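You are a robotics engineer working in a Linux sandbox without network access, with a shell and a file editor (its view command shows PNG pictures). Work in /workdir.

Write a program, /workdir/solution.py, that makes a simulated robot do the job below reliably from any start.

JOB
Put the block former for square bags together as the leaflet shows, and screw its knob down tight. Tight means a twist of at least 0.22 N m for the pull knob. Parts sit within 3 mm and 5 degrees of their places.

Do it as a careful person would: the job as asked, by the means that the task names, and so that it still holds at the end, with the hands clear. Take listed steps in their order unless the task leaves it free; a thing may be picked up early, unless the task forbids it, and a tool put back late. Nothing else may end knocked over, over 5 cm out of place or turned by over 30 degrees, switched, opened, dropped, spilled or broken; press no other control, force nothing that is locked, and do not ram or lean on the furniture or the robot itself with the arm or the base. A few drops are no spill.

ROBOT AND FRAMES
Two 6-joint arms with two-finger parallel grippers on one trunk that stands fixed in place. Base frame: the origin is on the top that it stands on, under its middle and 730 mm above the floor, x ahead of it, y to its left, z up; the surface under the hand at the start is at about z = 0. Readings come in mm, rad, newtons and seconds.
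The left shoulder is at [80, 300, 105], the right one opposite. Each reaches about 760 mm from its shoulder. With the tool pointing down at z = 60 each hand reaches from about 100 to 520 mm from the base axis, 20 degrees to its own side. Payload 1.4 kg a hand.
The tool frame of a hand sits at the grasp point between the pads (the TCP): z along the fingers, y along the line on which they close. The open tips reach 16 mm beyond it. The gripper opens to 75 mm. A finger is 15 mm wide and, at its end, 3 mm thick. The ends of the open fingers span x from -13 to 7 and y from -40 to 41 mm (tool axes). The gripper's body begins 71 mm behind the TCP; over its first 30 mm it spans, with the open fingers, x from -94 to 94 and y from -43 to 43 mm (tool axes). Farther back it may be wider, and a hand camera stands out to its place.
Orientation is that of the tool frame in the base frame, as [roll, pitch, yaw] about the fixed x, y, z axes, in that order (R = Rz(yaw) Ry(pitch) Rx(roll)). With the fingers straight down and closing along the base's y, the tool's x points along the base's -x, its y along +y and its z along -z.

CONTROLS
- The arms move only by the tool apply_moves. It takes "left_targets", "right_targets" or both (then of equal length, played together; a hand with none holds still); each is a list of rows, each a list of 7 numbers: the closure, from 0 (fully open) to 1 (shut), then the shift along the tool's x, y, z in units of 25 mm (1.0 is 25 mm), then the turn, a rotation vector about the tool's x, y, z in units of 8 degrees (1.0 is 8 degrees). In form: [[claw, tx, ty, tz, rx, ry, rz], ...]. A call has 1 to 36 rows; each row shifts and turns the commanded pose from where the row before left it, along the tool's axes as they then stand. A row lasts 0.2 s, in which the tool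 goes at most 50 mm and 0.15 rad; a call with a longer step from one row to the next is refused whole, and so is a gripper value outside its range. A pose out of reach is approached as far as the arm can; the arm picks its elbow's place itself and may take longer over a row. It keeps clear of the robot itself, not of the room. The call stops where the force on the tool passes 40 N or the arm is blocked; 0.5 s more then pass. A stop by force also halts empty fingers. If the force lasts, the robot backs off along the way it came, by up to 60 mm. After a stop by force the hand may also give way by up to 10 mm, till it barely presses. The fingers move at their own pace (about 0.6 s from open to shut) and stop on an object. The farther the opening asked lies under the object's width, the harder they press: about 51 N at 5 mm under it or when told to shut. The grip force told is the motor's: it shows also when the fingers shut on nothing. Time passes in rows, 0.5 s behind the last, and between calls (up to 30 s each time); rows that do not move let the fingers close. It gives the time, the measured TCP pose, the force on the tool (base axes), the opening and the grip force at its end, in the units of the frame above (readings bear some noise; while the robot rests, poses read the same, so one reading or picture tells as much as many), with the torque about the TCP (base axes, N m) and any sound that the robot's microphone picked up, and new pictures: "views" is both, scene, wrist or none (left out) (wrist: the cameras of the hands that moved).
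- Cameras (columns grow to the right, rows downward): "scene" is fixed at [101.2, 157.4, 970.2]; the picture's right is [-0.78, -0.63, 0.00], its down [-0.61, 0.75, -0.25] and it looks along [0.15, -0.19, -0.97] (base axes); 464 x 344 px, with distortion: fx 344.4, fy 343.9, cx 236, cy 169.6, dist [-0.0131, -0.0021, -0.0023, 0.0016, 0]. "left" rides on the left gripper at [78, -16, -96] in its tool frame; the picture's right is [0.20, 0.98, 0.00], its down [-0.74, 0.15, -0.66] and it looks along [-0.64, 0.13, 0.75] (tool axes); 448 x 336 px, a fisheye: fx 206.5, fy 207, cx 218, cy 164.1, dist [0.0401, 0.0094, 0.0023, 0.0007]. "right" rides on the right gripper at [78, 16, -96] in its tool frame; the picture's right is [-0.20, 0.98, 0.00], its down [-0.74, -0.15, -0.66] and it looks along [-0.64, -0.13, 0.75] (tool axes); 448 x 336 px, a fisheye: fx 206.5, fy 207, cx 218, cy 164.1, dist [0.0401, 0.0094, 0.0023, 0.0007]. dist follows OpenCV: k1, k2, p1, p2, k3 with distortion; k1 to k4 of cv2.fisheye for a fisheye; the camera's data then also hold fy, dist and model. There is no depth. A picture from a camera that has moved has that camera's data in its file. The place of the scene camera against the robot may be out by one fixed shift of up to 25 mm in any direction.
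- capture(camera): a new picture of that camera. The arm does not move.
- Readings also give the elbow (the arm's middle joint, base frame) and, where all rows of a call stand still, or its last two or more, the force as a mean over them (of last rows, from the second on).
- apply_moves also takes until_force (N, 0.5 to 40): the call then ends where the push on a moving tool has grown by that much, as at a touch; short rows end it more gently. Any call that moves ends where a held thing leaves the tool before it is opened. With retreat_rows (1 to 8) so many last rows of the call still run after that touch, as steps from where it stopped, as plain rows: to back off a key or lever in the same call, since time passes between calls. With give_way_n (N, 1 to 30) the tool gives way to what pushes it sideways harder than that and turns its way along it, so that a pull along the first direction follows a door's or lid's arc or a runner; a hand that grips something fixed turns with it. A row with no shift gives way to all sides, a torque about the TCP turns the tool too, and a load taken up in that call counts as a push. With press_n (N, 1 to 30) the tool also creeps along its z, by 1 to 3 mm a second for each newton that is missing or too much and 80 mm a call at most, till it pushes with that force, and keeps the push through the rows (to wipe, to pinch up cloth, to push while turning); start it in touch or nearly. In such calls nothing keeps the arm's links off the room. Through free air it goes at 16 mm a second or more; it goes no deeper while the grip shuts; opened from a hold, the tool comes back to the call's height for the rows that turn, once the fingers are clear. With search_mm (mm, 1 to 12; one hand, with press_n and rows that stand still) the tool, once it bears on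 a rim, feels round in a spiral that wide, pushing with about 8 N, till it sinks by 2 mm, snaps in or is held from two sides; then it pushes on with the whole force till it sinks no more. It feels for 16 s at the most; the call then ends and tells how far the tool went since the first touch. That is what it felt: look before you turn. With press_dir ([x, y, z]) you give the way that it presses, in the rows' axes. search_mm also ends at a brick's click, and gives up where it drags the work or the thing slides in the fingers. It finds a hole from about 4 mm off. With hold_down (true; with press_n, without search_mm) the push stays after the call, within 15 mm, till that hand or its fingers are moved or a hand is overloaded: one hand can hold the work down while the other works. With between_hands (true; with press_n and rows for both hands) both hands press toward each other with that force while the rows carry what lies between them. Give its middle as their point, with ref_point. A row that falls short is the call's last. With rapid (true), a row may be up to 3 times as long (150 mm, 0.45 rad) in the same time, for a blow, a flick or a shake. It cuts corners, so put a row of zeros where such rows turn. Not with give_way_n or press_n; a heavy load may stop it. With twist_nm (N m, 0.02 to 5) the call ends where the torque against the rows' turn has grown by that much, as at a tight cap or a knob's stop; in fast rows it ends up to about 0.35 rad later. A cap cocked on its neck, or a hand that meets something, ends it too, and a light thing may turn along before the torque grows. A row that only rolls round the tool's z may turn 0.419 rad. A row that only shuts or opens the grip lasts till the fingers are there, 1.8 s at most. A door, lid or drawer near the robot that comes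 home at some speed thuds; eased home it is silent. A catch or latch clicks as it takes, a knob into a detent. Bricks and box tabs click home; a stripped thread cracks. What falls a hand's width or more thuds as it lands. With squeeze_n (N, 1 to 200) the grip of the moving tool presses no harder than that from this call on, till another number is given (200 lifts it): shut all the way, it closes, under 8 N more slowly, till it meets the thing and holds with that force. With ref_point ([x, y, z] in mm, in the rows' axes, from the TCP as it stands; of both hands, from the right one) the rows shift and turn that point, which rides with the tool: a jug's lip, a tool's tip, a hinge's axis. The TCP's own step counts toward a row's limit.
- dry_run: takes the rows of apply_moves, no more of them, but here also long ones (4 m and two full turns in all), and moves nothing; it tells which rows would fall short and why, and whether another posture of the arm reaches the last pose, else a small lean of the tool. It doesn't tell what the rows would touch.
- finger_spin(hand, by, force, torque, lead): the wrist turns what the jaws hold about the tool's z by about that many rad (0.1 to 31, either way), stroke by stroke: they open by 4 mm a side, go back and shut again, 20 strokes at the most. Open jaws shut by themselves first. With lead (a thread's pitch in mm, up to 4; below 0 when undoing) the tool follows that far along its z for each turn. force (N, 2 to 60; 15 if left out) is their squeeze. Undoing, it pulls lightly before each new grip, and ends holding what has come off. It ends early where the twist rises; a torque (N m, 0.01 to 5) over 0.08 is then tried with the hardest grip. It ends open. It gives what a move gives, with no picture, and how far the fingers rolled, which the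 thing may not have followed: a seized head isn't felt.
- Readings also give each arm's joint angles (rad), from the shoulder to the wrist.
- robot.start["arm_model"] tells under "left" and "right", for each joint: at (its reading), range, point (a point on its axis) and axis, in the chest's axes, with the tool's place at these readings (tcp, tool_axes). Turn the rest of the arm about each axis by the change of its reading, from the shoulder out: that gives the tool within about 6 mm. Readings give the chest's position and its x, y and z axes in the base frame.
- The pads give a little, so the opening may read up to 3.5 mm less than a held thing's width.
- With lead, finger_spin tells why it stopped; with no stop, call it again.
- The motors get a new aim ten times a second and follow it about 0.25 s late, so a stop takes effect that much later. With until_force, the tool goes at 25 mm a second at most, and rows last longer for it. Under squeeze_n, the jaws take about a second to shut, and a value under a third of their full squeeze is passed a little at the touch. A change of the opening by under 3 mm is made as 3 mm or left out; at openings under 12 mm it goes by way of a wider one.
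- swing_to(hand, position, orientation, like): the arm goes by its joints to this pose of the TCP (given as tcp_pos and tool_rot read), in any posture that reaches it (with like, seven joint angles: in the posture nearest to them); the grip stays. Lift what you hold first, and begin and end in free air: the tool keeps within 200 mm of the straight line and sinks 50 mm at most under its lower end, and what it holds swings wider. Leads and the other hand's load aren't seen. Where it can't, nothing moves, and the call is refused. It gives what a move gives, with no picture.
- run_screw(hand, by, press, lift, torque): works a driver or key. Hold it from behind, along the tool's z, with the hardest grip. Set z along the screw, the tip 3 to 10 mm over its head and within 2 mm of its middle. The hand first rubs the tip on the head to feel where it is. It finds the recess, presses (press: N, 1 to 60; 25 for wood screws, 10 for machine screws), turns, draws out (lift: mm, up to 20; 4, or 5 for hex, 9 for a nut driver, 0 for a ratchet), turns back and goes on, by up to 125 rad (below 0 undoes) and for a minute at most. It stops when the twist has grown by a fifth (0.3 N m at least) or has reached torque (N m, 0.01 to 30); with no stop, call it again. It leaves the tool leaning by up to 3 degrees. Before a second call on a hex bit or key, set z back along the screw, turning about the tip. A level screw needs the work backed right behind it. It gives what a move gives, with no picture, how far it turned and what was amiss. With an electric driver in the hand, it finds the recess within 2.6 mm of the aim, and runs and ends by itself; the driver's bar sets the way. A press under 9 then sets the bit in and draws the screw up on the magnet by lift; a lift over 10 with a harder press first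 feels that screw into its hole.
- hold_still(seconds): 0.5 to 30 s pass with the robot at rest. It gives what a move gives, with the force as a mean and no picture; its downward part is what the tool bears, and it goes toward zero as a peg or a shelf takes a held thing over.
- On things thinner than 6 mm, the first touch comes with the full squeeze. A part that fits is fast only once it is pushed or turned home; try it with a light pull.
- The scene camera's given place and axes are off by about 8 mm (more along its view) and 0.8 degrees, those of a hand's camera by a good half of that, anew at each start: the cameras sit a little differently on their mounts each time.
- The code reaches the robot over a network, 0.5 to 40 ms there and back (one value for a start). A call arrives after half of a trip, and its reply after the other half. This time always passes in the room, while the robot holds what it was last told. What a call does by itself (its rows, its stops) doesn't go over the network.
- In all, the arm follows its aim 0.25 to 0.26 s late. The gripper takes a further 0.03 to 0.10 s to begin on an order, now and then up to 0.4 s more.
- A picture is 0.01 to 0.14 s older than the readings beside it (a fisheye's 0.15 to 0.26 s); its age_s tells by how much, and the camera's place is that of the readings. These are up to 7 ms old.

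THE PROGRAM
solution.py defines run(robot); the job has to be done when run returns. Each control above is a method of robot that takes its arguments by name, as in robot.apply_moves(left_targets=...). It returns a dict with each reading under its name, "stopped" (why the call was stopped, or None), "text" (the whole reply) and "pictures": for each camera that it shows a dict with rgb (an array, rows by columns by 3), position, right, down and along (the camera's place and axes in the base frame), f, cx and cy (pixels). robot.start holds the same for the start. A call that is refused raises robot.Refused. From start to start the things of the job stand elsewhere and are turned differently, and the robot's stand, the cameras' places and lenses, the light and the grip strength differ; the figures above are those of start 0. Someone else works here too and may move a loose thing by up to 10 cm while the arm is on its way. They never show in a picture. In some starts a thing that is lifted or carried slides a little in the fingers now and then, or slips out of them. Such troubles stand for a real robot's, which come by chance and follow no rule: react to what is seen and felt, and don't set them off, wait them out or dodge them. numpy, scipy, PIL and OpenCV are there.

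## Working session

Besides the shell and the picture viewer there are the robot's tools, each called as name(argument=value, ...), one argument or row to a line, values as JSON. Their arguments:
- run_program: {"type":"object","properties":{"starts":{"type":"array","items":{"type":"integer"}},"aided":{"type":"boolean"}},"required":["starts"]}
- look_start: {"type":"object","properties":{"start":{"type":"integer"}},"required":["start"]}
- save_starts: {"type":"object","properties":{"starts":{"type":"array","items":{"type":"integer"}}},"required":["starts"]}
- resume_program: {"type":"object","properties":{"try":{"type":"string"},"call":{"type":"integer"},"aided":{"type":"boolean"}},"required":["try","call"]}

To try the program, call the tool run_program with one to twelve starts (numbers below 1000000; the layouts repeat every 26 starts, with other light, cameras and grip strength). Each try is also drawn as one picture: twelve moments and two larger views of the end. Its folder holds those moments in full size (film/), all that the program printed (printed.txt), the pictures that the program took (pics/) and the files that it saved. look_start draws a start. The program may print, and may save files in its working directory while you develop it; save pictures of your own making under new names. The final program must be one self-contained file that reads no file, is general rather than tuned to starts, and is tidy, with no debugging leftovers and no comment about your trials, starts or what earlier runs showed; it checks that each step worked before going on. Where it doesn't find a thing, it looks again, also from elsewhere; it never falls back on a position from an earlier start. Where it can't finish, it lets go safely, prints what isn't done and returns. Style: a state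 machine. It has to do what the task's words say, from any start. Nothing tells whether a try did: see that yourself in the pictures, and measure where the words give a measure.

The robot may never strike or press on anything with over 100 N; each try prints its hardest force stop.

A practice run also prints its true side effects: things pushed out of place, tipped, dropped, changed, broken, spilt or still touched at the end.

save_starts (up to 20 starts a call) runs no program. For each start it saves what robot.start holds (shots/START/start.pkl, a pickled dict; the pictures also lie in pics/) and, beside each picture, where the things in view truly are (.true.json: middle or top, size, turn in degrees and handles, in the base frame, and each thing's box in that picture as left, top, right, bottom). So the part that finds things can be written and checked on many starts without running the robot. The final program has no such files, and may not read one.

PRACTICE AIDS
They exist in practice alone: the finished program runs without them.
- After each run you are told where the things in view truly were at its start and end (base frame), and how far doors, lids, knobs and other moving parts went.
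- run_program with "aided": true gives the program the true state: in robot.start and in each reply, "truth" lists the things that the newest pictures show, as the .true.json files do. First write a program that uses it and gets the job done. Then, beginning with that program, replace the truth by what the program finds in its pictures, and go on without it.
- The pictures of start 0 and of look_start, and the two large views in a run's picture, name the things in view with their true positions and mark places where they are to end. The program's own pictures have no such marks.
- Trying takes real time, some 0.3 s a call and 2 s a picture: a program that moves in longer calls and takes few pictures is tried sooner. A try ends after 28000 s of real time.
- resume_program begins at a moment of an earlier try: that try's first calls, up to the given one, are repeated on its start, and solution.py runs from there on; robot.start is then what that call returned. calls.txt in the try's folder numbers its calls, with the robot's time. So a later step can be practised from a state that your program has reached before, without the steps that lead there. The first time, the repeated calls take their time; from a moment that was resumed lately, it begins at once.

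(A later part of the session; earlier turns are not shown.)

```bash
cd /workdir && cat src/j_job.py
```

```text
# ----------------------------------------------------------------------------
# The job, as a state machine: each state does one thing, checks it and names the next
# ----------------------------------------------------------------------------
# Postures (bearing, radius, height, lean, roll) from which the hand cameras look over the table;
# the first ones are high and turned inward, so they are safe before anything is known of the room
FIRST_VIEWS = [(5, 230, 335, 42), (45, 230, 335, 42)]
MORE_VIEWS = [(35, 230, 280, 30), (60, 190, 190, 10, 30), (10, 200, 205, 14), (-10, 230, 280, 30),
              (-35, 200, 205, 14), (-20, 200, 190, 15, 80), (-35, 230, 335, 42)]
PARKING = [(-35, 230, 335, 42), (-25, 190, 335, 42), (-10, 180, 335, 42), (5, 180, 335, 42)]
SEARCH_POINTS = np.array([(x, y, 20.0) for x in (130, 310, 490) for y in (-440, -220, 0, 220, 440)])
MOST_TROUBLES, MOST_MOVES = 24, 60
# mm over the rim at which a part is lined up, and where to aim (along, aside) after each miss
GAP = 4.5
AIMS = np.array([(0, 0), (0, 0), (0, 1.1), (0, -1.1), (1.1, 0), (-0.9, 0)])
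# How far a dovetail is held outward, so that the blocks' faces clear each other
OUTWARD = {'filler': 1.3, 'gusset': 1.0}
# mm aside, mm up and degrees by which a part may be off before it is put home again
TOLERANCE = np.array([2.4, 2.8, 3.5])
# mm by which the knob comes down in a turn, and the most steps of 6 degrees in one stroke
THREAD_PITCH, STROKE = 1.25, 24
KNOB_GRIP, KNOB_OPENING = aimed((0, 0, 25), 0.0, 16 * DEG), 56.0
# N m: what the wrist reads while the knob runs free, and the twist beyond that which is aimed for
IDLE_TWIST, TIGHT_TWIST = 0.12, 0.42


class Job:
    def __init__(self, robot):
        self.rig = Rig(robot)
        self.scene = Scene(self.rig)
        self.planner = Planner(self.scene)
        self.move, self.arm, self.part = None, self.rig.arms[0], None
        self.troubles = self.moves = self.misses = self.vain_searches = 0
        self.refits, self.askew, self.inspected = collections.Counter(), [], False
        self.focus, self.eyes = np.array([300.0, 0.0, 20.0]), []
        self.seat_turn, self.grip, self.wound, self.twist = np.eye(4), KNOB_GRIP, 0.0, 0.0

    def run(self, state):
        while state:
            state = self.step(state)
        self.report()

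    def step(self, state):
        try:
            return state()
        except (Trouble, np.linalg.LinAlgError) as trouble:
            print(f'{state.__name__}: {trouble}')
            self.troubles += 1
            if state == self.abandon:
                return None
            return self.recover if self.troubles < MOST_TROUBLES + 4 else self.abandon

    def report(self):
        scene = self.scene
        undone = [f'the {name} is not in place' for name in scene.free_seats()]
        undone += [f'the {name} does not sit right' for name in self.askew]
        if self.twist < TIGHT_TWIST or scene.misfit('knob')[1] > 3:
            undone.append('the knob is not screwed down tight')
        print('Not done: ' + '; '.join(undone) if undone else
              f'The former is put together, and its knob is tight with {self.twist:.2f} N m.')

    # Moving about
    def travel(self, arm, goal):
        arm.get_in_step()
        path = Room(self.scene, arm).route(goal)
        path[-1] = goal + arm.lead_for(goal - ([arm.joints] + path)[-2])
        arm.follow([joints for joints in path for _ in range(2)], pace=24.0 if arm.load else 30.0)

    def park(self, arm):
        postures = np.array([arm.posture(*posture) for posture in PARKING])
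        gaps = Room(self.scene, arm, with_other=False).clearance(postures, arm.opening)[:, 0]
        goal = postures[np.minimum(gaps, 1.5 * MARGIN).argmax()]
        if np.abs(goal - arm.joints).max() > 0.15:
            self.travel(arm, goal)

    def back_off(self, arm):
        """Draw the hand back along its fingers, as far as there is room behind it."""
        tool = arm.tool()
        path = np.nan_to_num([arm.eased(tool @ shift(z=-back)) for back in (0, NEAR / 2, NEAR, HOVER)])
        gaps = Room(self.scene, arm, []).clearance(path, arm.opening)[:, 0]
        free = np.cumprod((arm.chain.slack(path) > 0) & (gaps > min(gaps[0], 10) - 3)).astype(bool)
        if free[1]:
            arm.follow(list(path[free][1:] + arm.lead.mean(0)), pace=16.0)

    def look_at(self, target):
        """A search in a close picture of a point, taken from where none was taken lately."""
        options = []
        for arm in self.rig.arms:
            for joints, eye in zip(*Room(self.scene, arm, with_other=False).viewpoints(target)):
                novelty = min([length(eye - other) for other in self.eyes[-8:]] + [220])
                options.append((novelty - 0.1 * length((joints - arm.joints) * JOINT_TRAVEL), arm, joints, eye))
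        if not options:
            return None
        _, arm, joints, eye = max(options, key=lambda option: option[0])
        self.eyes.append(eye)
        self.park(arm.other)
        self.travel(arm, joints)
        return self.scene.look(arm, search=True)

    def best_turn(self, frame, rise=LIFT):
        """Of the poses that the part's symmetry makes equal, the one that suits the chosen grasp."""
        room = Room(self.scene, self.arm, [part for part in self.scene.parts if part is not self.part], with_other=False)
        costs = grasp_costs(room, self.part.kind, frame, [self.move.grasp], rise).ravel()
        if np.isinf(costs.min()):
            return most_like(self.part.kind, frame, self.part.where()), False
        return (frame @ alike(self.part.kind))[costs.argmin()], True

    # Finding the parts
    def survey(self):
        """Rise, check each camera against its fingers, and find the leaflet, the wall and the first parts."""
        scene = self.scene
        scene.sights = [Sight(arm, self.rig.robot.start['pictures'][arm.side]) for arm in self.rig.arms]
        scene.find_leaflet(anew=True)
        for arm in self.rig.arms:
            tool = arm.tool()
            heights = np.linspace(15, FIRST_VIEWS[0][2] - tool[2, 3], 9)
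            arm.follow([arm.eased(shift(z=height) @ tool) for height in heights] + [arm.posture(*FIRST_VIEWS[0])])
        for arm in self.rig.arms:
            for view in FIRST_VIEWS:
                arm.follow([arm.posture(*view)])
                scene.sights.append(Sight(arm, arm.picture()))
            arm.follow([arm.posture(*PARKING[-1])])
            if not any(scene.measure_mount(sight) for sight in scene.sights[::-1] if sight.arm is arm):
                print(f'the {arm.side} camera could not be checked against the fingers')
        scene.find_leaflet(anew=True)
        for sight in scene.sights:
            scene.study(sight)
        scene.find_leaflet()
        scene.map_table()
        return self.look_around

    def look_around(self):
        scene = self.scene
        for arm in self.rig.arms:
            self.park(arm.other)
            for view in MORE_VIEWS:
                goal = arm.posture(*view)
                if arm.chain.slack(goal) > 0.02 and Room(scene, arm).clearance(goal[None], arm.opening)[0, 0] > MARGIN:
                    self.travel(arm, goal)
                    scene.sights.append(scene.look(arm, search=True))
                    scene.find_wall()
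        scene.map_table()
        scene.sights = []
        return self.plan

    def seek(self):
        """Look over the table piece by piece, from where things went wrong outward, till no part is missing."""
        self.scene.shaken = True
        self.vain_searches += 1
        for target in sorted(SEARCH_POINTS, key=lambda point: length(point - self.focus)):
            if self.look_at(target) and not self.scene.missing():
                self.vain_searches = 0
                break
        return self.plan

    def inspect(self):
        """Before the cover goes on: see from two sides how the blocks stand on the sole."""
        self.scene.jostle(1.5, 1.0)
        for side in (50, -50):
            self.look_at(carry(self.planner.site, (side, 0, 30)))
        self.inspected = True
        return self.plan

    # Deciding what to do next
    def plan(self):
        scene, planner = self.scene, self.planner
        wanted = [SEATS[name].kind for name in scene.free_seats()]
        self.part, self.misses, self.moves = scene.seated.get('knob'), 0, self.moves + 1
        if self.twist >= TIGHT_TWIST or self.troubles >= MOST_TROUBLES or self.moves > MOST_MOVES:
            return self.finish
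        if not wanted:
            return self.reach_knob
        self.askew = [name for name in scene.seated if (scene.misfit(name) > (3, 3, 5)).any()]
        if scene.missing() and self.vain_searches < (1 if scene.loose(wanted[0]) else 3):
            return self.seek
        if not scene.loose(wanted[0]):
            print(f'a {wanted[0]} is nowhere to be found')
            return self.finish
        if scene.seated:
            planner.site = scene.seated['sole'].frame
        elif planner.site is None:
            planner.choose_site()
        if wanted[0] == 'cover' and not self.inspected:
            return self.inspect
        self.move = self.refit(wanted[0]) or planner.next_move(wanted[0])
        self.arm, self.part = self.move.arm, self.move.part
        print(f'the {self.arm.side} hand takes the {self.part.kind} to ' + ('its seat' if self.move.seat else 'a free spot'))
        return self.approach

    def refit(self, next_kind):
        """The move that puts a part home again, if one of the last to go in does not sit right."""
        for name in list(self.scene.seated)[1:][-2 if next_kind == 'cover' else -1:]:
            aside, up, angle = self.scene.misfit(name) > TOLERANCE
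            if (up or next_kind in ('cover', 'knob') and (aside or angle)) and self.refits[name] < 2:
                print(f'the {name} does not sit right')
                self.refits[name] += 1
                return self.planner.refit(name)
        return None

    # Taking a part
    def approach(self):
        arm, part, grasp = self.arm, self.part, self.move.grasp
        self.park(arm.other)
        arm.set_opening(grasp.opening)
        part.frame = planned = self.best_turn(part.frame)[0]
        self.travel(arm, arm.eased(planned @ grasp.tool @ shift(z=-HOVER)))
        part.nearest = np.inf
        sight = self.scene.look(arm, search=True)
        if part not in self.scene.parts:
            self.focus = part.middle()
            return self.plan
        if part.sight is not sight:
            raise Trouble(f'the {part.kind} is not seen where it should be')
        moved = step_between(planned, part.frame)
        if length(moved[:3]) < 20 and length(moved[3:]) < 18 * DEG and self.best_turn(part.frame)[1]:
            return self.grasp
        self.planner.shun(self.move, 1.0)
        return self.plan

    def grasp(self):
        arm, part, grasp = self.arm, self.part, self.move.grasp
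        entered = part.seat and SEATS[part.seat].slide > 50
        arm.creep([part.frame @ grasp.tool @ shift(z=-back) for back in (NEAR + 15, NEAR)], pace=10.0)
        if self.scene.look(arm) is not part.sight:
            raise Trouble(f'the {part.kind} is no longer seen')
        goal = part.frame @ grasp.tool
        if not arm.creep([goal @ shift(z=-back) for back in (26, 15, 6, 0)], give=7.0):
            raise Trouble(f'the hand met something on its way to the {part.kind}')
        arm.set_opening(0.0)
        if not -5.0 < arm.opening - grasp.width < 4.0:
            raise Trouble(f'the jaws did not shut on the {part.kind} as they should')
        self.scene.take(part, arm)
        tool = arm.tool()
        arm.creep([shift(z=height) @ tool for height in (14, 28)], learning=0.01, pace=8.0)
        self.check_load()
        if self.move.seat in (None, 'sole'):
            return self.set_down
        self.seat_turn = np.eye(4)
        frame = self.seat_frame()
        chosen = most_like(part.kind, frame, part.where()) if entered else self.best_turn(frame, SEATS[self.move.seat].slide + 12)[0]
        self.seat_turn = inverse(frame) @ chosen
        return self.insert if entered else self.bring

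    def check_load(self):
        sight = self.scene.look(self.arm)
        if sight is not self.part.sight:
            raise Trouble(f'the {self.part.kind} is not seen in the hand')
        if length(step_between(inverse(self.part.frame), self.move.grasp.tool)[3:]) > 25 * DEG:
            raise Trouble(f'the {self.part.kind} has swung round in the hand')
        return sight

    # Setting a part down on the table
    def set_down(self):
        arm, part = self.arm, self.part
        spot = self.best_turn(self.planner.site if self.move.seat else self.move.spot)[0]
        self.travel(arm, arm.eased(shift(z=28) @ spot @ inverse(part.frame)))
        self.scene.look(arm)
        goal = spot @ inverse(part.frame)
        arm.creep([shift(z=height) @ goal for height in (16, 9, 3)], give=10.0, learning=0.008)
        arm.creep([shift(z=-3) @ goal], learning=0.0)
        return self.release

    def release(self):
        arm, part, name = self.arm, self.part, self.move.seat
        arm.relax()
        left = abs(part.where()[2, 3] - SEATS[name].place[2, 3]) if name else 0.0
        arm.set_opening(self.move.grasp.opening)
        self.scene.let_go(arm, name)
        if name:
            self.scene.jostle(3.0, 2.0)
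            self.rig.belief.fade(part.slot, 1, spread_of((0, 0, left / 2 if SEATS[name].anchor else 0), 0))
            self.inspected = name in ('cover', 'knob')
        self.back_off(arm)
        if self.scene.look(arm, search=not name) is not part.sight:
            raise Trouble(f'the {part.kind} is not seen where it was put')
        return self.plan

    # Fitting a part into its seat
    def seat_frame(self, squared=0.0):
        """The seat as the neighbouring part offers it, or (squared 1) where it belongs on the sole."""
        seat, seated = SEATS[self.move.seat], self.scene.seated
        frame = seated[seat.anchor].frame @ inverse(SEATS[seat.anchor].place) @ seat.place
        place = most_like(seat.kind, seated['sole'].frame @ seat.place, frame)
        return frame @ nudge(squared * step_between(frame, place) * (0, 1, 0, 0, 0, 1))

    def over_seat(self, height, offset=(0.0, 0.0), squared=0.0):
        """The tool pose that holds the part this far over its seat, and this far along and aside."""
        return self.seat_frame(squared) @ shift(*offset, height) @ self.seat_turn @ inverse(self.part.frame)

    def aim(self):
        kind = self.part.kind
        return (OUTWARD[kind], 0) + AIMS[self.misses] if kind in OUTWARD else 1.4 * AIMS[self.misses]

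    def bring(self):
        """Hold the part beside its seat, where one picture shows both."""
        arm, seat = self.arm, SEATS[self.move.seat]
        room = Room(self.scene, arm)

        def ease(offset):
            joints = np.nan_to_num(arm.solve(self.over_seat(seat.slide + 12, offset)))
            return min(arm.chain.slack(joints), 0.15) + min(room.clearance(joints[None], arm.opening, self.part)[0, 0], 15) / 100

        beside = max((0, 60.0), (0, -60.0), key=ease)
        self.scene.jostle(1.5, 1.0)
        sights = []
        for height in (seat.slide + 30, seat.slide + 12):
            self.travel(arm, arm.eased(self.over_seat(height, beside)))
            sights.append(self.check_load())
        if not any(map(self.scene.former_in, sights)):
            raise Trouble('the former is not seen where it should be')
        arm.creep([self.over_seat(seat.slide + 26, offset) for offset in (beside, self.aim())], pace=14.0)
        return self.align

    def align(self):
        arm, seat = self.arm, SEATS[self.move.seat]
        arm.creep([self.over_seat(seat.slide + 14, self.aim())])
        for _ in range(6):
            arm.settle(self.over_seat(seat.slide + GAP, self.aim()), 0.5, self.foot())
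            if self.check_load().former_missed:
                return self.try_again
            if arm.miss(self.over_seat(seat.slide + GAP, self.aim()), self.foot()) < 0.8:
                break
        return self.start_thread if seat.kind == 'knob' else self.insert

    def foot(self):
        """The middle of the held part's lower end, in the tool frame."""
        return (self.part.frame @ inverse(self.seat_turn))[:3, 3]

    def height_left(self):
        return carry(self.arm.tool(), self.foot())[2] - SEATS[self.move.seat].place[2, 3]

    def has_entered(self):
        """Whether the held part is down in its guide, and neither on its rim nor beside it."""
        if self.move.seat in (None, 'sole'):
            return False
        foot = carry(inverse(self.seat_frame()) @ self.arm.tool(), self.foot())
        return length(foot[:2]) < 5 and foot[2] < SEATS[self.move.seat].slide - (-1 if self.part.kind == 'knob' else 12)

    def insert(self):
        """Feel the part in, slide it down, and on the way steer it to its place on the sole."""
        arm, seat, foot = self.arm, SEATS[self.move.seat], self.foot()
        entry = seat.slide - np.array([2, 7, 12, 18])
        heights = [*entry[entry > 5], *np.arange(entry[-1] - 13, 8, -13.0), 3, -2, -7]
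        depths = [seat.slide - height for height in heights if height < self.height_left() + 2]
        outward = np.array([OUTWARD.get(seat.kind, 0), 0])
        poses = [self.over_seat(seat.slide - depth, self.aim() * np.interp(depth, (8, 25), (1, 0))
                                - outward * np.interp(depth, (25, 45), (0, 0.5)),
                                np.interp(depth / seat.slide, (0.25, 0.7), (0, 1))) for depth in depths]
        lead, feeling = arm.lead.copy(), sum(depth <= 18 for depth in depths)
        if not feeling or arm.creep(poses[:feeling], foot, 4.0, 0.001, 2.0):
            arm.creep(poses[feeling:], foot, 5.0, 0.002)
        if 4 < self.height_left() < seat.slide - 8:
            arm.relax()
            tool, left = arm.tool(), self.height_left()
            arm.creep([shift(z=-drop) @ tool for drop in np.linspace(6, left + 6, int(left / 10) + 2)], foot, 8.0, 0.0)
        arm.lead[:] = lead
        if self.height_left() < seat.slide - 12:
            self.scene.jostle(2.0, 1.5)
            self.scene.look(arm)
        return self.release if self.has_entered() else self.try_again

    def try_again(self):
        self.misses += 1
        tool, rise = self.arm.tool(), max(SEATS[self.move.seat].slide - self.height_left(), 0) + 10
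        self.arm.creep([shift(z=height) @ tool for height in np.arange(rise, 0, -18)[::-1]])
        self.scene.jostle(3.0, 2.0)
        if self.misses >= len(AIMS):
            raise Trouble(f'the {self.part.kind} does not go in')
        return self.bring

    # Screwing the knob down
    def on_knob(self, angle, height=None):
        """The tool pose that holds the knob, turned by this angle about the stud."""
        height = max(SEATS['knob'].slide - 0.5 - THREAD_PITCH * self.wound / (2 * np.pi), 0) if height is None else height
        return self.seat_frame() @ upright(0, 0, angle, height) @ self.seat_turn @ self.grip

    def knob_angle(self):
        return yaw_of(inverse(self.seat_frame()) @ self.arm.tool() @ inverse(self.seat_turn @ self.grip))

    def strokes(self, arm):
        """The clockwise strokes, as runs of angles, that an arm can make with ease."""
        angles = np.arange(360, -360, -6) * DEG
        joints = np.nan_to_num(arm.solve(np.array([self.on_knob(angle) for angle in angles])))
        gaps = Room(self.scene, arm, self.scene.loose(), with_other=False).clearance(joints, KNOB_OPENING)[:, 0]
        able = (arm.chain.slack(joints) > 0.09) & (gaps > 10)
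        return [angles[run] for run in np.split(np.arange(len(able)), np.flatnonzero(np.diff(able)) + 1) if able[run[0]]]

    def longest_stroke(self):
        options = [(arm, run) for arm in (self.arm, self.arm.other) for run in self.strokes(arm) if len(run) > 5]
        if not options:
            raise Trouble('the knob cannot be turned where the former stands')
        return max(options, key=lambda option: min(len(option[1]), STROKE))

    def swing(self):
        """The middle part of the stroke in which the hand now is."""
        now = self.knob_angle()
        run = min(self.strokes(self.arm), key=lambda run: np.abs(run - now).min(), default=np.array([now]))
        spare = max(len(run) - STROKE, 0) // 2
        return run[spare:len(run) - spare]

    def start_thread(self):
        """Set the knob on the stud and turn it; if the thread has taken, it holds against a light pull."""
        arm, top, aim = self.arm, SEATS['knob'].slide, pose(self.seat_frame()[:3, :2] @ self.aim())
        self.grip, self.wound = inverse(self.part.frame), 0.0
        arm.creep([aim @ self.on_knob(0, top + gap) for gap in (2, -1, -3)], learning=0.001, pace=2.0)
        angles = np.linspace(0, min(self.swing()[-1], -20 * DEG), 12)
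        arm.sweep([aim @ self.on_knob(angle, top - 1) for angle in angles], push=4.0)
        arm.relax()
        before = arm.tool()
        arm.creep([shift(z=7) @ before], learning=0.0)
        if arm.tool()[2, 3] - before[2, 3] > 4.0:
            return self.try_again
        arm.creep([before], learning=0.0)
        self.let_knob_go()
        self.scene.let_go(arm, 'knob')
        self.grip, self.wound = KNOB_GRIP, -angles[-1]
        return self.wind

    def reach_knob(self):
        """Come back, with open jaws, to the knob that stands on the stud."""
        self.grip = KNOB_GRIP
        self.arm, angles = self.longest_stroke()
        arm, angle = self.arm, angles[len(angles) // 2]
        self.park(arm.other)
        arm.set_opening(KNOB_OPENING)
        self.travel(arm, arm.eased(self.on_knob(angle) @ shift(z=-HOVER)))
        self.scene.jostle(3.0, 3.0)
        if not self.scene.former_in(self.scene.look(arm)):
            raise Trouble('the former is not seen where it should be')
        if not arm.creep([self.on_knob(angle) @ shift(z=-back) for back in (NEAR, 20, 10, 2)], give=7.0):
            raise Trouble('the hand met something on its way to the knob')
        return self.wind

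    def let_knob_go(self):
        self.arm.relax()
        self.arm.set_opening(KNOB_OPENING)
        self.arm.get_in_step()

    def grip_knob(self, angle):
        """Swing the open jaws back round the knob, see where the former now stands, and shut them."""
        arm = self.arm
        now = angle - (angle - self.knob_angle() + 1) % (2 * np.pi) + 1
        arm.sweep([shift(z=2) @ self.on_knob(each) for each in np.linspace(now, angle, 14)])
        self.scene.jostle(2.0, 3.0)
        if not self.scene.former_in(self.scene.look(arm)):
            raise Trouble('the former is not seen under the hand')
        arm.settle(self.on_knob(angle), 1.5, np.zeros(3))
        arm.set_opening(0.0)
        if abs(arm.opening - self.move.grasp.width) > 3:
            raise Trouble('the jaws did not shut on the knob')

    def wind(self):
        """One stroke of the knob, bearing down in the last turns; a growing twist means that it is home."""
        arm, angles = self.arm, self.swing()
        push = np.interp(self.wound / (2 * np.pi), (2, 4), (3.0, 13.0))
        if len(angles) <= min(len(self.longest_stroke()[1]), STROKE) / 2:
            self.back_off(arm)
            return self.reach_knob
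        self.grip_knob(angles[0])
        try:
            for run, options in ((angles[:3], {}), (angles[2:], {'twist_nm': 0.14})):
                arm.sweep([self.on_knob(angle) for angle in run], push, **options)
                snug = arm.twist > IDLE_TWIST + 0.14
                if snug:
                    break
        except Stopped:
            snug = True
        self.wound += max(abs(wrap(angles[0] - self.knob_angle())), 15 * DEG)
        self.let_knob_go()
        if self.wound > 2 * np.pi * (SEATS['knob'].slide / THREAD_PITCH + 4):
            raise Trouble('the knob turns without coming down')
        return self.tighten if snug else self.wind

    def tighten(self):
        """Bearing down keeps the former from turning along until the twist is high enough."""
        arm, angles = self.arm, self.swing()
        angle, push = angles[len(angles) // 3], 10.0
        self.grip_knob(angle)
        for count in range(12):
            arm.sweep([self.on_knob(angle - step * DEG) for step in range(4)], push)
            angle -= 3 * DEG
            if arm.twist > IDLE_TWIST + TIGHT_TWIST or count > 3 and arm.twist < IDLE_TWIST + 0.08:
                break
            push = min(push + 2.5, 25.0)
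        self.twist = arm.twist - IDLE_TWIST
        self.let_knob_go()
        if self.twist < TIGHT_TWIST:
            return self.wind
        self.back_off(arm)
        self.scene.jostle(2.0, 3.0)
        self.scene.look(arm)
        return self.finish

    # When something has gone wrong
    def recover(self):
        """Find out whether the hand still holds its part, and get it free of things."""
        arm, part = self.arm, self.part
        self.scene.shaken = True
        arm.get_in_step()
        if not part:
            return self.seek
        self.planner.shun(self.move, 3.0)
        if arm.load:
            arm.set_opening(0.0)
            if arm.opening > self.move.grasp.width - 8:
                return self.release if self.has_entered() else self.put_away
            print(f'the {part.kind} has slipped out of the hand')
            self.scene.let_go(arm)
            if self.scene.seated and footprint_gap(FORMER, self.scene.seated['sole'].frame, part.middle()) < 5:
                self.scene.forget(part)
        arm.relax()
        arm.set_opening(self.move.grasp.opening)
        self.back_off(arm)
        return self.review

    def put_away(self):
        self.move = self.planner.put_away(self.part, self.arm, self.move.grasp)
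        self.arm.creep([shift(z=15) @ self.arm.tool()])
        return self.set_down

    def review(self):
        """Look from several sides at where the part should be; if it is not seen there, it is not there."""
        scene, part, seen = self.scene, self.part, False
        self.focus = part.middle()
        if scene.seated:
            scene.jostle(3.0, 2.0)
        for _ in range(4):
            sight = self.look_at(self.focus)
            seen |= sight is not None and part.sight is sight
            if not scene.missing() and (seen or part not in scene.parts):
                break
        if not seen:
            scene.forget(part)
        return self.plan

    def abandon(self):
        """Nothing else works: lower what the hand holds until it bears, and let go."""
        arm, tool = self.arm, self.arm.tool()
        if arm.load and tool[2, 3] > 25:
            arm.creep([shift(z=-drop) @ tool for drop in np.arange(8, tool[2, 3] - 15, 8)], give=6.0)
        arm.relax()
        arm.set_opening(FULL_OPENING)
        self.back_off(arm)

    def finish(self):
        for arm in (self.arm, self.arm.other):
            self.park(arm)


def run(robot):
    job = Job(robot)
    job.run(job.survey)
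```

```bash
cd /workdir && cat src/f_arm.py && sed -n 1,259p src/b_shapes.py
```

```text
# ----------------------------------------------------------------------------
# An arm: where it truly is, what room it takes, and how it is moved
# ----------------------------------------------------------------------------
class Trouble(Exception):
    """A step did not work out."""


class Stopped(Trouble):
    """The robot ended a move early."""


def spread_of(mm, degrees):
    return np.r_[np.broadcast_to(mm, 3), np.broadcast_to(degrees, 3) * DEG]


STAND, OFFSET, SAG, DRIFT, MOUNT = (slice(6 * index, 6 * index + 6) for index in range(5))
ARM_DOUBT = np.r_[spread_of(4.0, 0.8), np.full(6, 1.4 * DEG), np.array([0, 0.1, 0.3, 1.2, 2.0, 0]) * DEG,
                  spread_of(0.7, 0.22), spread_of((2.6, 2.8, 4.8), 0.4)]
# Per joint, in rad: how far the command has to lead it either way, the least move that it makes
# cleanly, and the error that is not worth a move; then by how many rows it trails the shoulder
FRICTION_LEAD = np.array([[-5, -13, -20, -14, -12, -9], [5, 11, 7, 10, 12, 9]]) * 1e-3
RUN_UP = np.array([14, 14, 25, 25, 20, 20]) * 1e-3
JOINT_TOLERANCE = np.array([1.0, 1.5, 1.5, 1.5, 1.5, 5.0]) * 1e-3
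SLOWNESS = np.array([0, 0, 0, 0.5, 0.4, 0.4])
STIFFNESS = np.array([80, 80, 80, 20, 20, 20])


@functools.lru_cache(maxsize=None)
def hand_balls(side, opening):
    """Balls (x, y, z, radius) that cover the hand, fingers first."""
    balls = []
    for sign, z in itertools.product((1, -1), (14, 7, 0, -10, -22, -36, -54)):
        radius = np.interp(-z, (-14, 14, 56), (2.0, 3.6, 12.5))
        front, back = 7 - radius, np.interp(-z, (-16, 33, 56), (-6, -41, -60)) + radius
        for x in np.linspace(back, front, 3 if z > -15 else 4):
            balls.append((x, sign * (opening / 2 + radius), z, radius))
    balls += [(x, y, -80, 17) for x in (-82, -56, -30, -4) for y in (-38, -13, 13, 38)]
    toward = -16 if side == 'left' else 16
    balls += [(-44, 0, -112, 36), (10, 0, -112, 16), (35, toward / 3, -112, 15), (58, toward / 2, -112, 16),
              (85, toward, -105, 25)]
    return np.array(balls, float)


class Arm:
    def __init__(self, rig, side):
        start = rig.robot.start
        self.rig, self.side = rig, side
        self.inward = -1 if side == 'left' else 1
        self.chain = Chain(start['arm_model'][side], np.array(start['chest position']))
        self.read(start)
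        self.command, self.in_step = self.told_tool, False
        self.cast = colour_cast(start['pictures'][side]['rgb'])
        self.told_mount = inverse(self.told_tool) @ Picture(start['pictures'][side], self.cast).told_pose
        self.errors = np.zeros(len(ARM_DOUBT))
        self.looked_from = self.joints
        self.leads = collections.defaultdict(FRICTION_LEAD.copy)
        self.closure, self.load = 0.0, None
        rig.belief.enrol(self, ARM_DOUBT)

    def read(self, reply):
        turned_by = Rotation.from_euler('xyz', reply[self.side + '_tool_rot']).as_matrix()
        self.told_tool = pose(reply[self.side + '_tcp_pos'], turned_by)
        self.joints = self.chain.solve(self.told_tool)
        self.opening, self.twist = reply[self.side + '_opening'], reply[self.side + '_moment'][2]
        self.told_joints = list(reply[self.side + '_joint angles'])

    def correct(self, step):
        self.errors += step

    # Where it truly is
    def stand(self):
        return pose(self.chain.base) @ nudge(self.errors[STAND]) @ pose(-self.chain.base)

    def bend(self, joints):
        return self.errors[OFFSET] + self.errors[SAG] * self.chain.gravity(joints)

    def tool(self, joints=None):
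        joints = self.joints if joints is None else joints
        return self.stand() @ self.chain.forward(joints + self.bend(joints)) @ nudge(self.errors[DRIFT])

    def mount(self):
        return self.told_mount @ nudge(self.errors[MOUNT])

    def solve(self, tools):
        """The joint readings at which the tool truly stands in these poses."""
        true = self.chain.solve(inverse(self.stand()) @ tools @ inverse(nudge(self.errors[DRIFT])))
        return true - self.bend(true - self.bend(true))

    def slack(self, tools):
        return self.chain.slack(self.solve(tools))

    def eased(self, tool):
        """Joints for a pose, leaning it outward as little as the joints' ranges call for."""
        outward = tool[:3, 3] - self.chain.base
        axis = np.cross(outward, UP) / length(outward[:2])
        joints = self.solve(np.array([spun(tool, tool[:3, 3], lean * DEG, axis) for lean in range(0, 62, 2)]))
        return joints[np.minimum(self.chain.slack(joints), 0.06).argmax()]

    def posture(self, bearing, radius, height, lean, roll=0.0):
        """Joints for a pose given round the arm's base; bearing and roll count toward the other arm."""
        heading = self.inward * bearing * DEG
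        spot = self.chain.base + (radius * np.cos(heading), radius * np.sin(heading), height)
        return self.solve(aimed(spot, heading + self.inward * roll * DEG, lean * DEG))

    def balls(self, joints, opening, load=None):
        """Centres and radii of balls that cover hand, load, wrist and forearm, for a batch of joints."""
        (_, elbow, hinge, wrist), swung, axes = self.chain.frames(joints + self.bend(joints))
        hand = hand_balls(self.side, round(opening))
        if load is not None:
            points = carry(load.frame, load.shape.points[::len(load.shape.points) // 70])
            hand = np.vstack([hand, np.c_[points, np.ones(len(points))]])
        centres = wrist[:, None] + (hand[:, :3] + self.chain.reach) @ axes.transpose(0, 2, 1)
        links = [wrist, wrist + 58 * swung[..., 0]] + [hinge + share * (elbow - hinge) for share in (0, .25, .5, .75, 1)]
        centres = np.concatenate([centres, np.stack(links, 1)], 1)
        return carry(self.stand(), centres), np.r_[hand[:, 3], np.full(len(links), 46.0)]

    # How it is moved
    @property
    def lead(self):
        return self.leads[self.load and self.load.kind]

    def lead_for(self, way):
        return np.where(way > 0, self.lead[1], self.lead[0])

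    def waypoints(self, start, end, pace):
        """A straight line in joint space, cut into rows."""
        marks = self.chain.forward(np.linspace(start, end, 9))
        steps = np.array([step_between(a, b) for a, b in zip(marks, marks[1:])])
        count = 8 * max(np.linalg.norm(steps[:, :3], axis=1).max() / pace,
                        np.linalg.norm(steps[:, 3:], axis=1).max() / min(0.12, pace / 200))
        return list(np.linspace(start, end, max(1, int(np.ceil(count))) + 1)[1:])

    def row(self, step=np.zeros(6)):
        return [float(value) for value in np.r_[self.closure, step[:3] / 25, step[3:] / (8 * DEG)]]

    def send(self, rows, **options):
        for first in range(0, len(rows), 36):
            reply = self.rig.call('apply_moves', **{self.side + '_targets': rows[first:first + 36]}, **options)
            if reply['stopped'] or 'out of reach' in reply['text']:
                self.command, self.in_step = self.told_tool, False
                raise Stopped(f"the {self.side} arm stopped: {reply['stopped'] or 'out of reach'}")
        return reply

    def follow(self, path, pace=30.0, **options):
        """Take the command through these joint angles, with the slow wrist joints a little ahead."""
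        marks = [self.chain.solve(self.command)]
        for joints in path + path[-1:]:
            marks += self.waypoints(marks[-1], joints, pace)
        ahead = marks[1:] + SLOWNESS * np.clip(np.diff(marks, axis=0), -0.03, 0.03)
        low, high = self.chain.limits.T
        rows = []
        for tool in self.chain.forward(np.clip(ahead, low + 0.01, high - 0.01)):
            rows.append(self.row(step_between(self.command, tool)))
            self.command = tool
        return self.send(rows, **options)

    def glide(self, goal, way, learning, pace, run_up=None):
        """Command each joint as far beyond its goal as friction held it back before; way 0 leaves it at rest."""
        resting = (self.chain.solve(self.command) + self.joints + self.lead.mean(0)) / 2
        path = [] if run_up is None else [goal - run_up + self.lead_for(-way)] * 2 + [goal - run_up + self.lead_for(way)]
        self.follow([np.where(way == 0, resting, joints) for joints in path + [goal + self.lead_for(way)]], pace)
        self.lead[(way > 0).astype(int), np.arange(6)] += np.clip(goal - self.joints, -learning, learning) * (way != 0)
        np.clip(self.lead, FRICTION_LEAD - 0.05, FRICTION_LEAD + 0.05, out=self.lead)

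    def miss(self, goal, point):
        """How far, in mm, a point of the tool is from its goal; height and turn count for less."""
        tool = self.tool()
        off = carry(tool, point) - carry(goal, point)
        return max(length(off[:2]), abs(off[2]) / 2, length(step_between(tool, goal)[3:]) / DEG / 1.5)

    def settle(self, goal, tolerance, point):
        """Come down to a pose exactly: joints stick, so each try repeats the same short run from above."""
        joints = self.solve(goal)
        if self.chain.slack(joints) < 0.005:
            raise Trouble(f'a pose is out of reach for the {self.side} arm')
        run_up = 4 * (joints - self.solve(shift(z=2.5) @ goal))
        way = np.where(run_up < 0, -1, 1)
        for attempt in range(9):
            if self.miss(goal, point) < tolerance * (1 + attempt / 8):
                return
            wrong = np.abs(joints - self.joints) > JOINT_TOLERANCE
            wrong[1:4] = True
            self.glide(joints, way * wrong, 0.02, 6.0, way * np.maximum(np.abs(run_up), RUN_UP))

    def creep(self, poses, point=np.zeros(3), give=np.inf, learning=0.004, pace=6.0):
        """Go through poses one by one; False if something held the hand back by more than it may give."""
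        course = carry(poses[-1], point) - carry(self.tool(), point)
        before = self.joints
        for goal in poses:
            joints = self.eased(goal)
            step, error = joints - before, joints - self.joints
            way = np.where(np.abs(step) > 0.005, np.sign(step), np.sign(error) * (np.abs(error) > 0.005))
            self.glide(joints, way, learning, pace)
            before = joints
            if (carry(goal, point) - carry(self.tool(), point)) @ course > give * length(course):
                return False
        return True

    def sweep(self, poses, push=0.0, **options):
        """Go through closely spaced poses in one run, pushing straight down with so many newtons."""
        joints = self.solve(np.array(poses))
        if not (self.chain.slack(joints) > 0).all():
            raise Trouble(f'a pose is out of reach for the {self.side} arm')
        heights = self.chain.forward(joints[-1] + 1e-3 * np.eye(7, 6))[:, 2, 3]
        way = np.clip(np.gradient(joints, axis=0) / 0.004, -1, 1)
        friction = self.lead.mean(0) + way * (self.lead[1] - self.lead[0]) / 2
        self.follow(list(joints + friction - push * (heights[:6] - heights[6]) / STIFFNESS)[1:], 24.0, **options)

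    def relax(self):
        """Stop pushing against whatever the hand has met."""
        self.follow([self.joints + self.lead.mean(0)])

    def set_opening(self, opening, **options):
        self.closure = 1 - opening / FULL_OPENING
        self.send([self.row()] * 2, **options)

    def picture(self):
        return self.send([self.row()], views='wrist')['pictures'][self.side]

    def get_in_step(self):
        """After a stop the command is only roughly known; in free air, set it anew."""
        if not self.in_step:
            angles = Rotation.from_matrix(self.told_tool[:3, :3]).as_euler('xyz')
            self.command, self.in_step = self.told_tool, True
            self.rig.call('swing_to', hand=self.side, position=self.command[:3, 3].tolist(),
                          orientation=angles.tolist(), like=self.told_joints)


class Rig:
    def __init__(self, robot):
        self.robot, self.belief = robot, Belief()
        self.arms = [Arm(self, side) for side in ('left', 'right')]
        self.arms[0].other, self.arms[1].other = self.arms[::-1]

    def call(self, control, **arguments):
        try:
            reply = getattr(self.robot, control)(**arguments)
        except self.robot.Refused as refusal:
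            raise Trouble(f'{control} was refused: {refusal}') from refusal
        for arm in self.arms:
            arm.read(reply)
        return reply
# ----------------------------------------------------------------------------
# Shapes: convex pieces to hide things behind, and edges to match in pictures
# ----------------------------------------------------------------------------
def box(low, high):
    """The six planes (outward normal, offset) that bound a box."""
    return np.c_[np.vstack([np.eye(3), -np.eye(3)]), np.r_[-np.asarray(high), low]]


class Shape:
    def __init__(self, pieces, edges=(), spacing=3.0, outline_only=False, boxy=True, contrast=9.0):
        self.outline_only, self.contrast = outline_only, contrast
        self.corners = [np.asarray(piece, float) for piece in pieces]
        self.planes = [np.unique(ConvexHull(c).equations.round(5), axis=0) for c in self.corners]
        every = np.vstack(self.corners)
        self.low, self.high = every.min(0), every.max(0)
        self.boxes = [box(piece.min(0), piece.max(0)) for piece in ([every] if boxy else self.corners)]
        hull = every[ConvexHull(every).vertices]
        self.skeleton = np.unique(((hull[:, None] + hull[None]) / 2).reshape(-1, 3), axis=0) if len(hull) < 30 else hull
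        self.centre = (self.low + self.high) / 2
        self.radius = length(self.high - self.low) / 2
        self.edges = np.asarray(edges, float).reshape(-1, 2, 3)
        points, along, owner = [], [], []
        for index, (start, end) in enumerate(self.edges):
            size = length(end - start)
            count = max(1, round(size / spacing))
            for fraction in (np.arange(count) + 0.5) / count:
                points.append(start + fraction * (end - start))
                along.append((end - start) / size)
                owner.append(index)
        self.points, self.along, self.owner = np.array(points), np.array(along), np.array(owner)

    def entry(self, eye, rays, grow=0.0):
        """Where each ray from the eye enters the shape, in ray lengths (inf: never)."""
        nearest = np.full(len(rays), np.inf)
        for planes in self.planes:
            gap = planes[:, :3] @ eye + planes[:, 3] - grow
            rate = (planes[:, :3] / -(gap[:, None] + 1e-9)) @ rays.T
            facing = gap > 0
            enter = rate[facing].min(0, initial=1e9)
            hit = (enter > 0) & (enter > rate[~facing].max(0, initial=0))
            nearest[hit] = np.minimum(nearest[hit], 1 / enter[hit])
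        return nearest


def at_height(outline, z):
    return [(x, y, z) for x, y in outline]


def prism(outline, bottom, top):
    return at_height(outline, bottom) + at_height(outline, top)


def loop(points, closed=True):
    return list(zip(points, points[1:] + points[:1] if closed else points[1:]))


def risers(outline, bottom, top):
    return list(zip(at_height(outline, bottom), at_height(outline, top)))


def rectangle(x0, x1, y0, y1):
    return [(x0, y0), (x1, y0), (x1, y1), (x0, y1)]


def square(half):
    return rectangle(-half, half, -half, half)


def circle(radius, sides=16):
    return [(radius * np.cos(a), radius * np.sin(a)) for a in np.arange(sides) * 2 * np.pi / sides]


def mirrored(outline):
    return [(x, -y) for x, y in outline]


def prism_edges(outline, bottom, top):
    return loop(at_height(outline, bottom)) + loop(at_height(outline, top)) + risers(outline, bottom, top)


def pierced_slab(half_x, half_y, half_hole, bottom, top):
    """The pieces of a slab with a square hole through its middle."""
    return [prism(outline, bottom, top) for outline in (
        rectangle(-half_x, -half_hole, -half_y, half_y), rectangle(half_hole, half_x, -half_y, half_y),
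        rectangle(-half_x, half_x, -half_y, -half_hole), rectangle(-half_x, half_x, half_hole, half_y))]


def turned(profile, sides):
    """Pieces and edges of a many-sided body, from (radius, height) pairs."""
    rings = [at_height(circle(radius, sides), z) for radius, z in profile]
    edges = [edge for ring in rings for edge in loop(ring)]
    return [sum(rings, [])], edges + [edge for low, high in zip(rings, rings[1:]) for edge in zip(low, high)]


# ----------------------------------------------------------------------------
# The parts of the block former: z up from the foot, x along the row of blocks
# ----------------------------------------------------------------------------
BLOCK_HEIGHT, HALF_WIDTH, HALF_LENGTH = 100.0, 25.0, 69.6
PLATE_HEIGHT, COVER_HEIGHT, STUD_TOP = 6.0, 12.0, 125.0


def tongue(face, side):
    """The piece and the edges of a dovetail tongue with tapered ends."""
    def outline(neck, wide, depth):
        return [(face, -neck), (face + side * depth, -wide), (face + side * depth, wide), (face, neck)]
    full, end = outline(7.0, 10.6, 8.0), outline(5.1, 8.6, 6.1)
    rings = [at_height(end, 0), at_height(full, 6), at_height(full, BLOCK_HEIGHT - 6), at_height(end, BLOCK_HEIGHT)]
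    edges = [edge for ring in rings for edge in loop(ring, False)]
    return sum(rings, []), edges + [edge for low, high in zip(rings, rings[1:]) for edge in zip(low, high)]


def cheeks(face):
    """Half the outline of a grooved face, from its corner inward, and the pieces beside the groove."""
    half = [(face, HALF_WIDTH), (face, 7.8), (face + 8.5, 11.3)]
    cheek = half + [(face + 8.5, HALF_WIDTH)]
    return half, [prism(outline, 0, BLOCK_HEIGHT) for outline in (cheek, mirrored(cheek))]


def core_shape():
    (front, front_edges), (back, back_edges) = tongue(19, 1), tongue(-19, -1)
    edges = front_edges + back_edges + risers(rectangle(-19, 19, -HALF_WIDTH, HALF_WIDTH), 0, BLOCK_HEIGHT)
    side = [(19, 5.1), (19, HALF_WIDTH), (-19, HALF_WIDTH), (-19, 5.1)]
    for z in (0, BLOCK_HEIGHT):
        edges += loop(at_height(side, z), False) + loop(at_height(mirrored(side), z), False)
        edges += loop(at_height(square(6.6), z))
    return Shape(pierced_slab(19, HALF_WIDTH, 6.6, 0, BLOCK_HEIGHT) + [front, back], edges)


def filler_shape():
    (nose, edges), (groove, pieces) = tongue(8, 1), cheeks(-16)
    half = [(8, 5.1), (8, HALF_WIDTH)] + groove
    for z in (0, BLOCK_HEIGHT):
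        edges += loop(at_height(half + mirrored(half)[::-1], z), False)
    edges += risers(half[1:] + mirrored(half[1:]), 0, BLOCK_HEIGHT)
    return Shape(pieces + [nose, prism(rectangle(-7.5, 8, -HALF_WIDTH, HALF_WIDTH), 0, BLOCK_HEIGHT)], edges)


def gusset_shape():
    groove, pieces = cheeks(-13)
    half = [(13, 19), (13, HALF_WIDTH)] + groove
    wing = [(-4.5, 0), (4, 0), (13, 19), (13, HALF_WIDTH), (-4.5, HALF_WIDTH)]
    pieces += [prism(outline, 0, BLOCK_HEIGHT) for outline in (wing, mirrored(wing))]
    return Shape(pieces, prism_edges([(4, 0)] + half + mirrored(half)[::-1], 0, BLOCK_HEIGHT))


def cover_shape():
    edges = prism_edges(rectangle(-HALF_LENGTH, HALF_LENGTH, -HALF_WIDTH, HALF_WIDTH), 0, COVER_HEIGHT)
    edges += loop(at_height(square(6.7), 0)) + loop(at_height(square(6.7), COVER_HEIGHT))
    return Shape(pierced_slab(HALF_LENGTH, HALF_WIDTH, 6.7, 0, COVER_HEIGHT), edges)


def sole_shape():
    plate = rectangle(-HALF_LENGTH, HALF_LENGTH, -HALF_WIDTH, HALF_WIDTH)
    tip = at_height(square(3.8), 115.7)
    pieces = [prism(plate, 0, PLATE_HEIGHT), prism(square(6), PLATE_HEIGHT, 112.7) + tip,
              prism(circle(4, 8), 115.7, STUD_TOP)]
    edges = prism_edges(plate, 0, PLATE_HEIGHT) + prism_edges(square(6), PLATE_HEIGHT, 112.7)
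    return Shape(pieces, edges, boxy=False, contrast=5.5)


def knob_shape():
    neck, neck_edges = turned([(11, 0), (11, 13)], 16)
    head, head_edges = turned([(11, 13), (19, 18), (19, 30.5), (15.3, 35)], 12)
    return Shape(neck + head, neck_edges + head_edges, outline_only=True)


# ----------------------------------------------------------------------------
# The hand, in the tool frame
# ----------------------------------------------------------------------------
FULL_OPENING = 75.0
FINGER_FRONT = [(5.8, 2.8, 15.7), (6.2, 5.1, 1.5), (7.1, 7.1, -13.5), (8.3, 14.2, -33.5), (9, 24, -56), (9, 24, -65)]
FINGER_BACK = [(-5.8, 0.7, 16.4), (-19.1, 0.7, 1.2), (-29, 0.7, -13.5), (-41, 0.7, -33.5), (-60, 0.7, -56),
               (-88, 0.7, -65)]


@functools.lru_cache(maxsize=None)
def hand_shape(opening):
    """The fingers and their carriage; the edges are the outline of the fingers' ends."""
    pieces, edges = [prism(rectangle(-94, 10, -52, 52), -92, -65)], []
    for side in (1, -1):
        front, back = [[(x, side * (y + opening / 2), z) for x, y, z in line] for line in (FINGER_FRONT, FINGER_BACK)]
        inner = [(x - 1.2, b[1], z + 0.7) for (x, _, z), b in zip(front, back)]
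        pieces += [front[a:b] + back[a:b] + inner[a:b] for a, b in ((0, 2), (1, 3), (2, 4), (3, 6))]
        edges += loop(front[3::-1] + inner[:1] + back[:3], False)
    return Shape(pieces, edges, spacing=2.0)


SHAPES = {'sole': sole_shape(), 'core': core_shape(), 'filler': filler_shape(), 'gusset': gusset_shape(),
          'cover': cover_shape(), 'knob': knob_shape()}
FORMER = Shape([prism(rectangle(-HALF_LENGTH, HALF_LENGTH, -HALF_WIDTH, HALF_WIDTH), 0, STUD_TOP)])
SYMMETRY = {'sole': np.pi, 'core': np.pi, 'filler': 2 * np.pi, 'gusset': 2 * np.pi, 'cover': np.pi, 'knob': np.pi / 6}


# The directions in a part that point down when it stands, or lies fallen, on the table
UNDERSIDES = {'sole': [-UP, (0, 0.985, 0.174)], 'core': [-UP, (0, 1, 0), (1, 0, 0), (0.874, 0.486, 0)],
              'filler': [-UP, (0, 1, 0), (1, 0, 0), (-1, 0, 0)], 'gusset': [-UP, (0, 1, 0), (1, 0, 0), (-1, 0, 0)],
              'cover': [-UP], 'knob': [-UP, UP, (0.966, 0.259, 0), (0.884, 0.237, -0.403)]}


@functools.lru_cache(maxsize=None)
def alike(kind):
    """The turns of a part that leave it as it is; the blocks and the cover are the same either way up."""
    turns = [turn(z=yaw) for yaw in np.arange(0, 6.28, SYMMETRY[kind])]
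    flips = [spun(each, SHAPES[kind].centre, np.pi, np.eye(3)[0]) for each in turns if kind not in ('sole', 'knob')]
    return np.array(turns + flips)


def laid(kind, frame, underside):
    """A pose, tipped about the part's middle and lowered until that side rests on the table."""
    shape, down = SHAPES[kind], frame[:3, :3] @ underside
    axis = np.cross(down, -UP) + (1e-9, 0, 0)
    frame = spun(frame, carry(frame, shape.centre), np.arctan2(length(axis), -down[2]), axis / length(axis))
    return shift(z=-carry(frame, np.vstack(shape.corners))[:, 2].min()) @ frame


def at_rest(kind, frame):
    """The nearest pose in which a part can rest on the table."""
    undersides = np.vstack([alike(kind)[:, :3, :3] @ underside for underside in UNDERSIDES[kind]])
    return laid(kind, frame, undersides[(undersides @ frame[2, :3]).argmin()])


@functools.lru_cache(maxsize=None)
def resting_poses(kind, spacing):
    """For each way to rest, standing first: the poses round the origin, so many degrees apart."""
    result = []
    for underside in UNDERSIDES[kind]:
        frame = laid(kind, pose(-SHAPES[kind].centre), underside)
        repeats = np.sum(alike(kind)[:, :3, :3] @ underside @ underside > 0.99)
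        result.append(np.array([turn(z=yaw * DEG) @ frame for yaw in np.arange(0, 360 / repeats, spacing)]))
    return result


def is_standing(kind, frame):
    return (frame @ alike(kind))[:, 2, 2].max() > 0.95


def most_like(kind, frame, model):
    """Of the poses that a part's symmetry makes equal, the one turned most like the model."""
    return max(frame @ alike(kind), key=lambda option: (option[:3, :3] * model[:3, :3]).sum())


# The leaflet is a tent whose printed face looks toward its -y
LEAFLET_FRONT, LEAFLET_RIDGE, LEAFLET_HALF = np.array([0, -96.0, 0]), np.array([0, 38.0, 265]), 210.0
LEAFLET_YELLOW = [(-149, 89), (-49, 73), (51, 111), (150, 69)]
LEAFLET = Shape([[np.add(point, (x, 0, 0)) for x in (-LEAFLET_HALF, LEAFLET_HALF)
                  for point in (LEAFLET_FRONT, LEAFLET_RIDGE, -LEAFLET_FRONT)]])

# Where each part belongs on the sole, in the leaflet's order: the seat that it fits onto, how far
# it slides from first touch to its seat, and its play there (mm along, across and up; degrees)
Seat = collections.namedtuple('Seat', 'kind place anchor slide play')
SEATS = {
    'sole': Seat('sole', np.eye(4), None, 0.0, None),
    'core': Seat('core', shift(z=PLATE_HEIGHT), 'sole', STUD_TOP - PLATE_HEIGHT, (0.5, 0.5, 0.2, 2.5)),
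    'first filler': Seat('filler', upright(35.5, 0, 0, PLATE_HEIGHT), 'core', BLOCK_HEIGHT, (0.6, 0.6, 0.2, 1.5)),
    'second filler': Seat('filler', upright(-35.5, 0, np.pi, PLATE_HEIGHT), 'core', BLOCK_HEIGHT, (0.6, 0.6, 0.2, 1.5)),
    'first gusset': Seat('gusset', upright(57, 0, 0, PLATE_HEIGHT), 'first filler', BLOCK_HEIGHT, (0.6, 0.6, 0.2, 1.5)),
    'second gusset': Seat('gusset', upright(-57, 0, np.pi, PLATE_HEIGHT), 'second filler', BLOCK_HEIGHT, (0.6, 0.6, 0.2, 1.5)),
    'cover': Seat('cover', shift(z=PLATE_HEIGHT + BLOCK_HEIGHT), 'core', 19.0, (0.7, 0.7, 0.2, 2.5)),
    'knob': Seat('knob', shift(z=PLATE_HEIGHT + BLOCK_HEIGHT + COVER_HEIGHT), 'cover', 7.0, (0.7, 0.7, 3.0, 10.0))}
```

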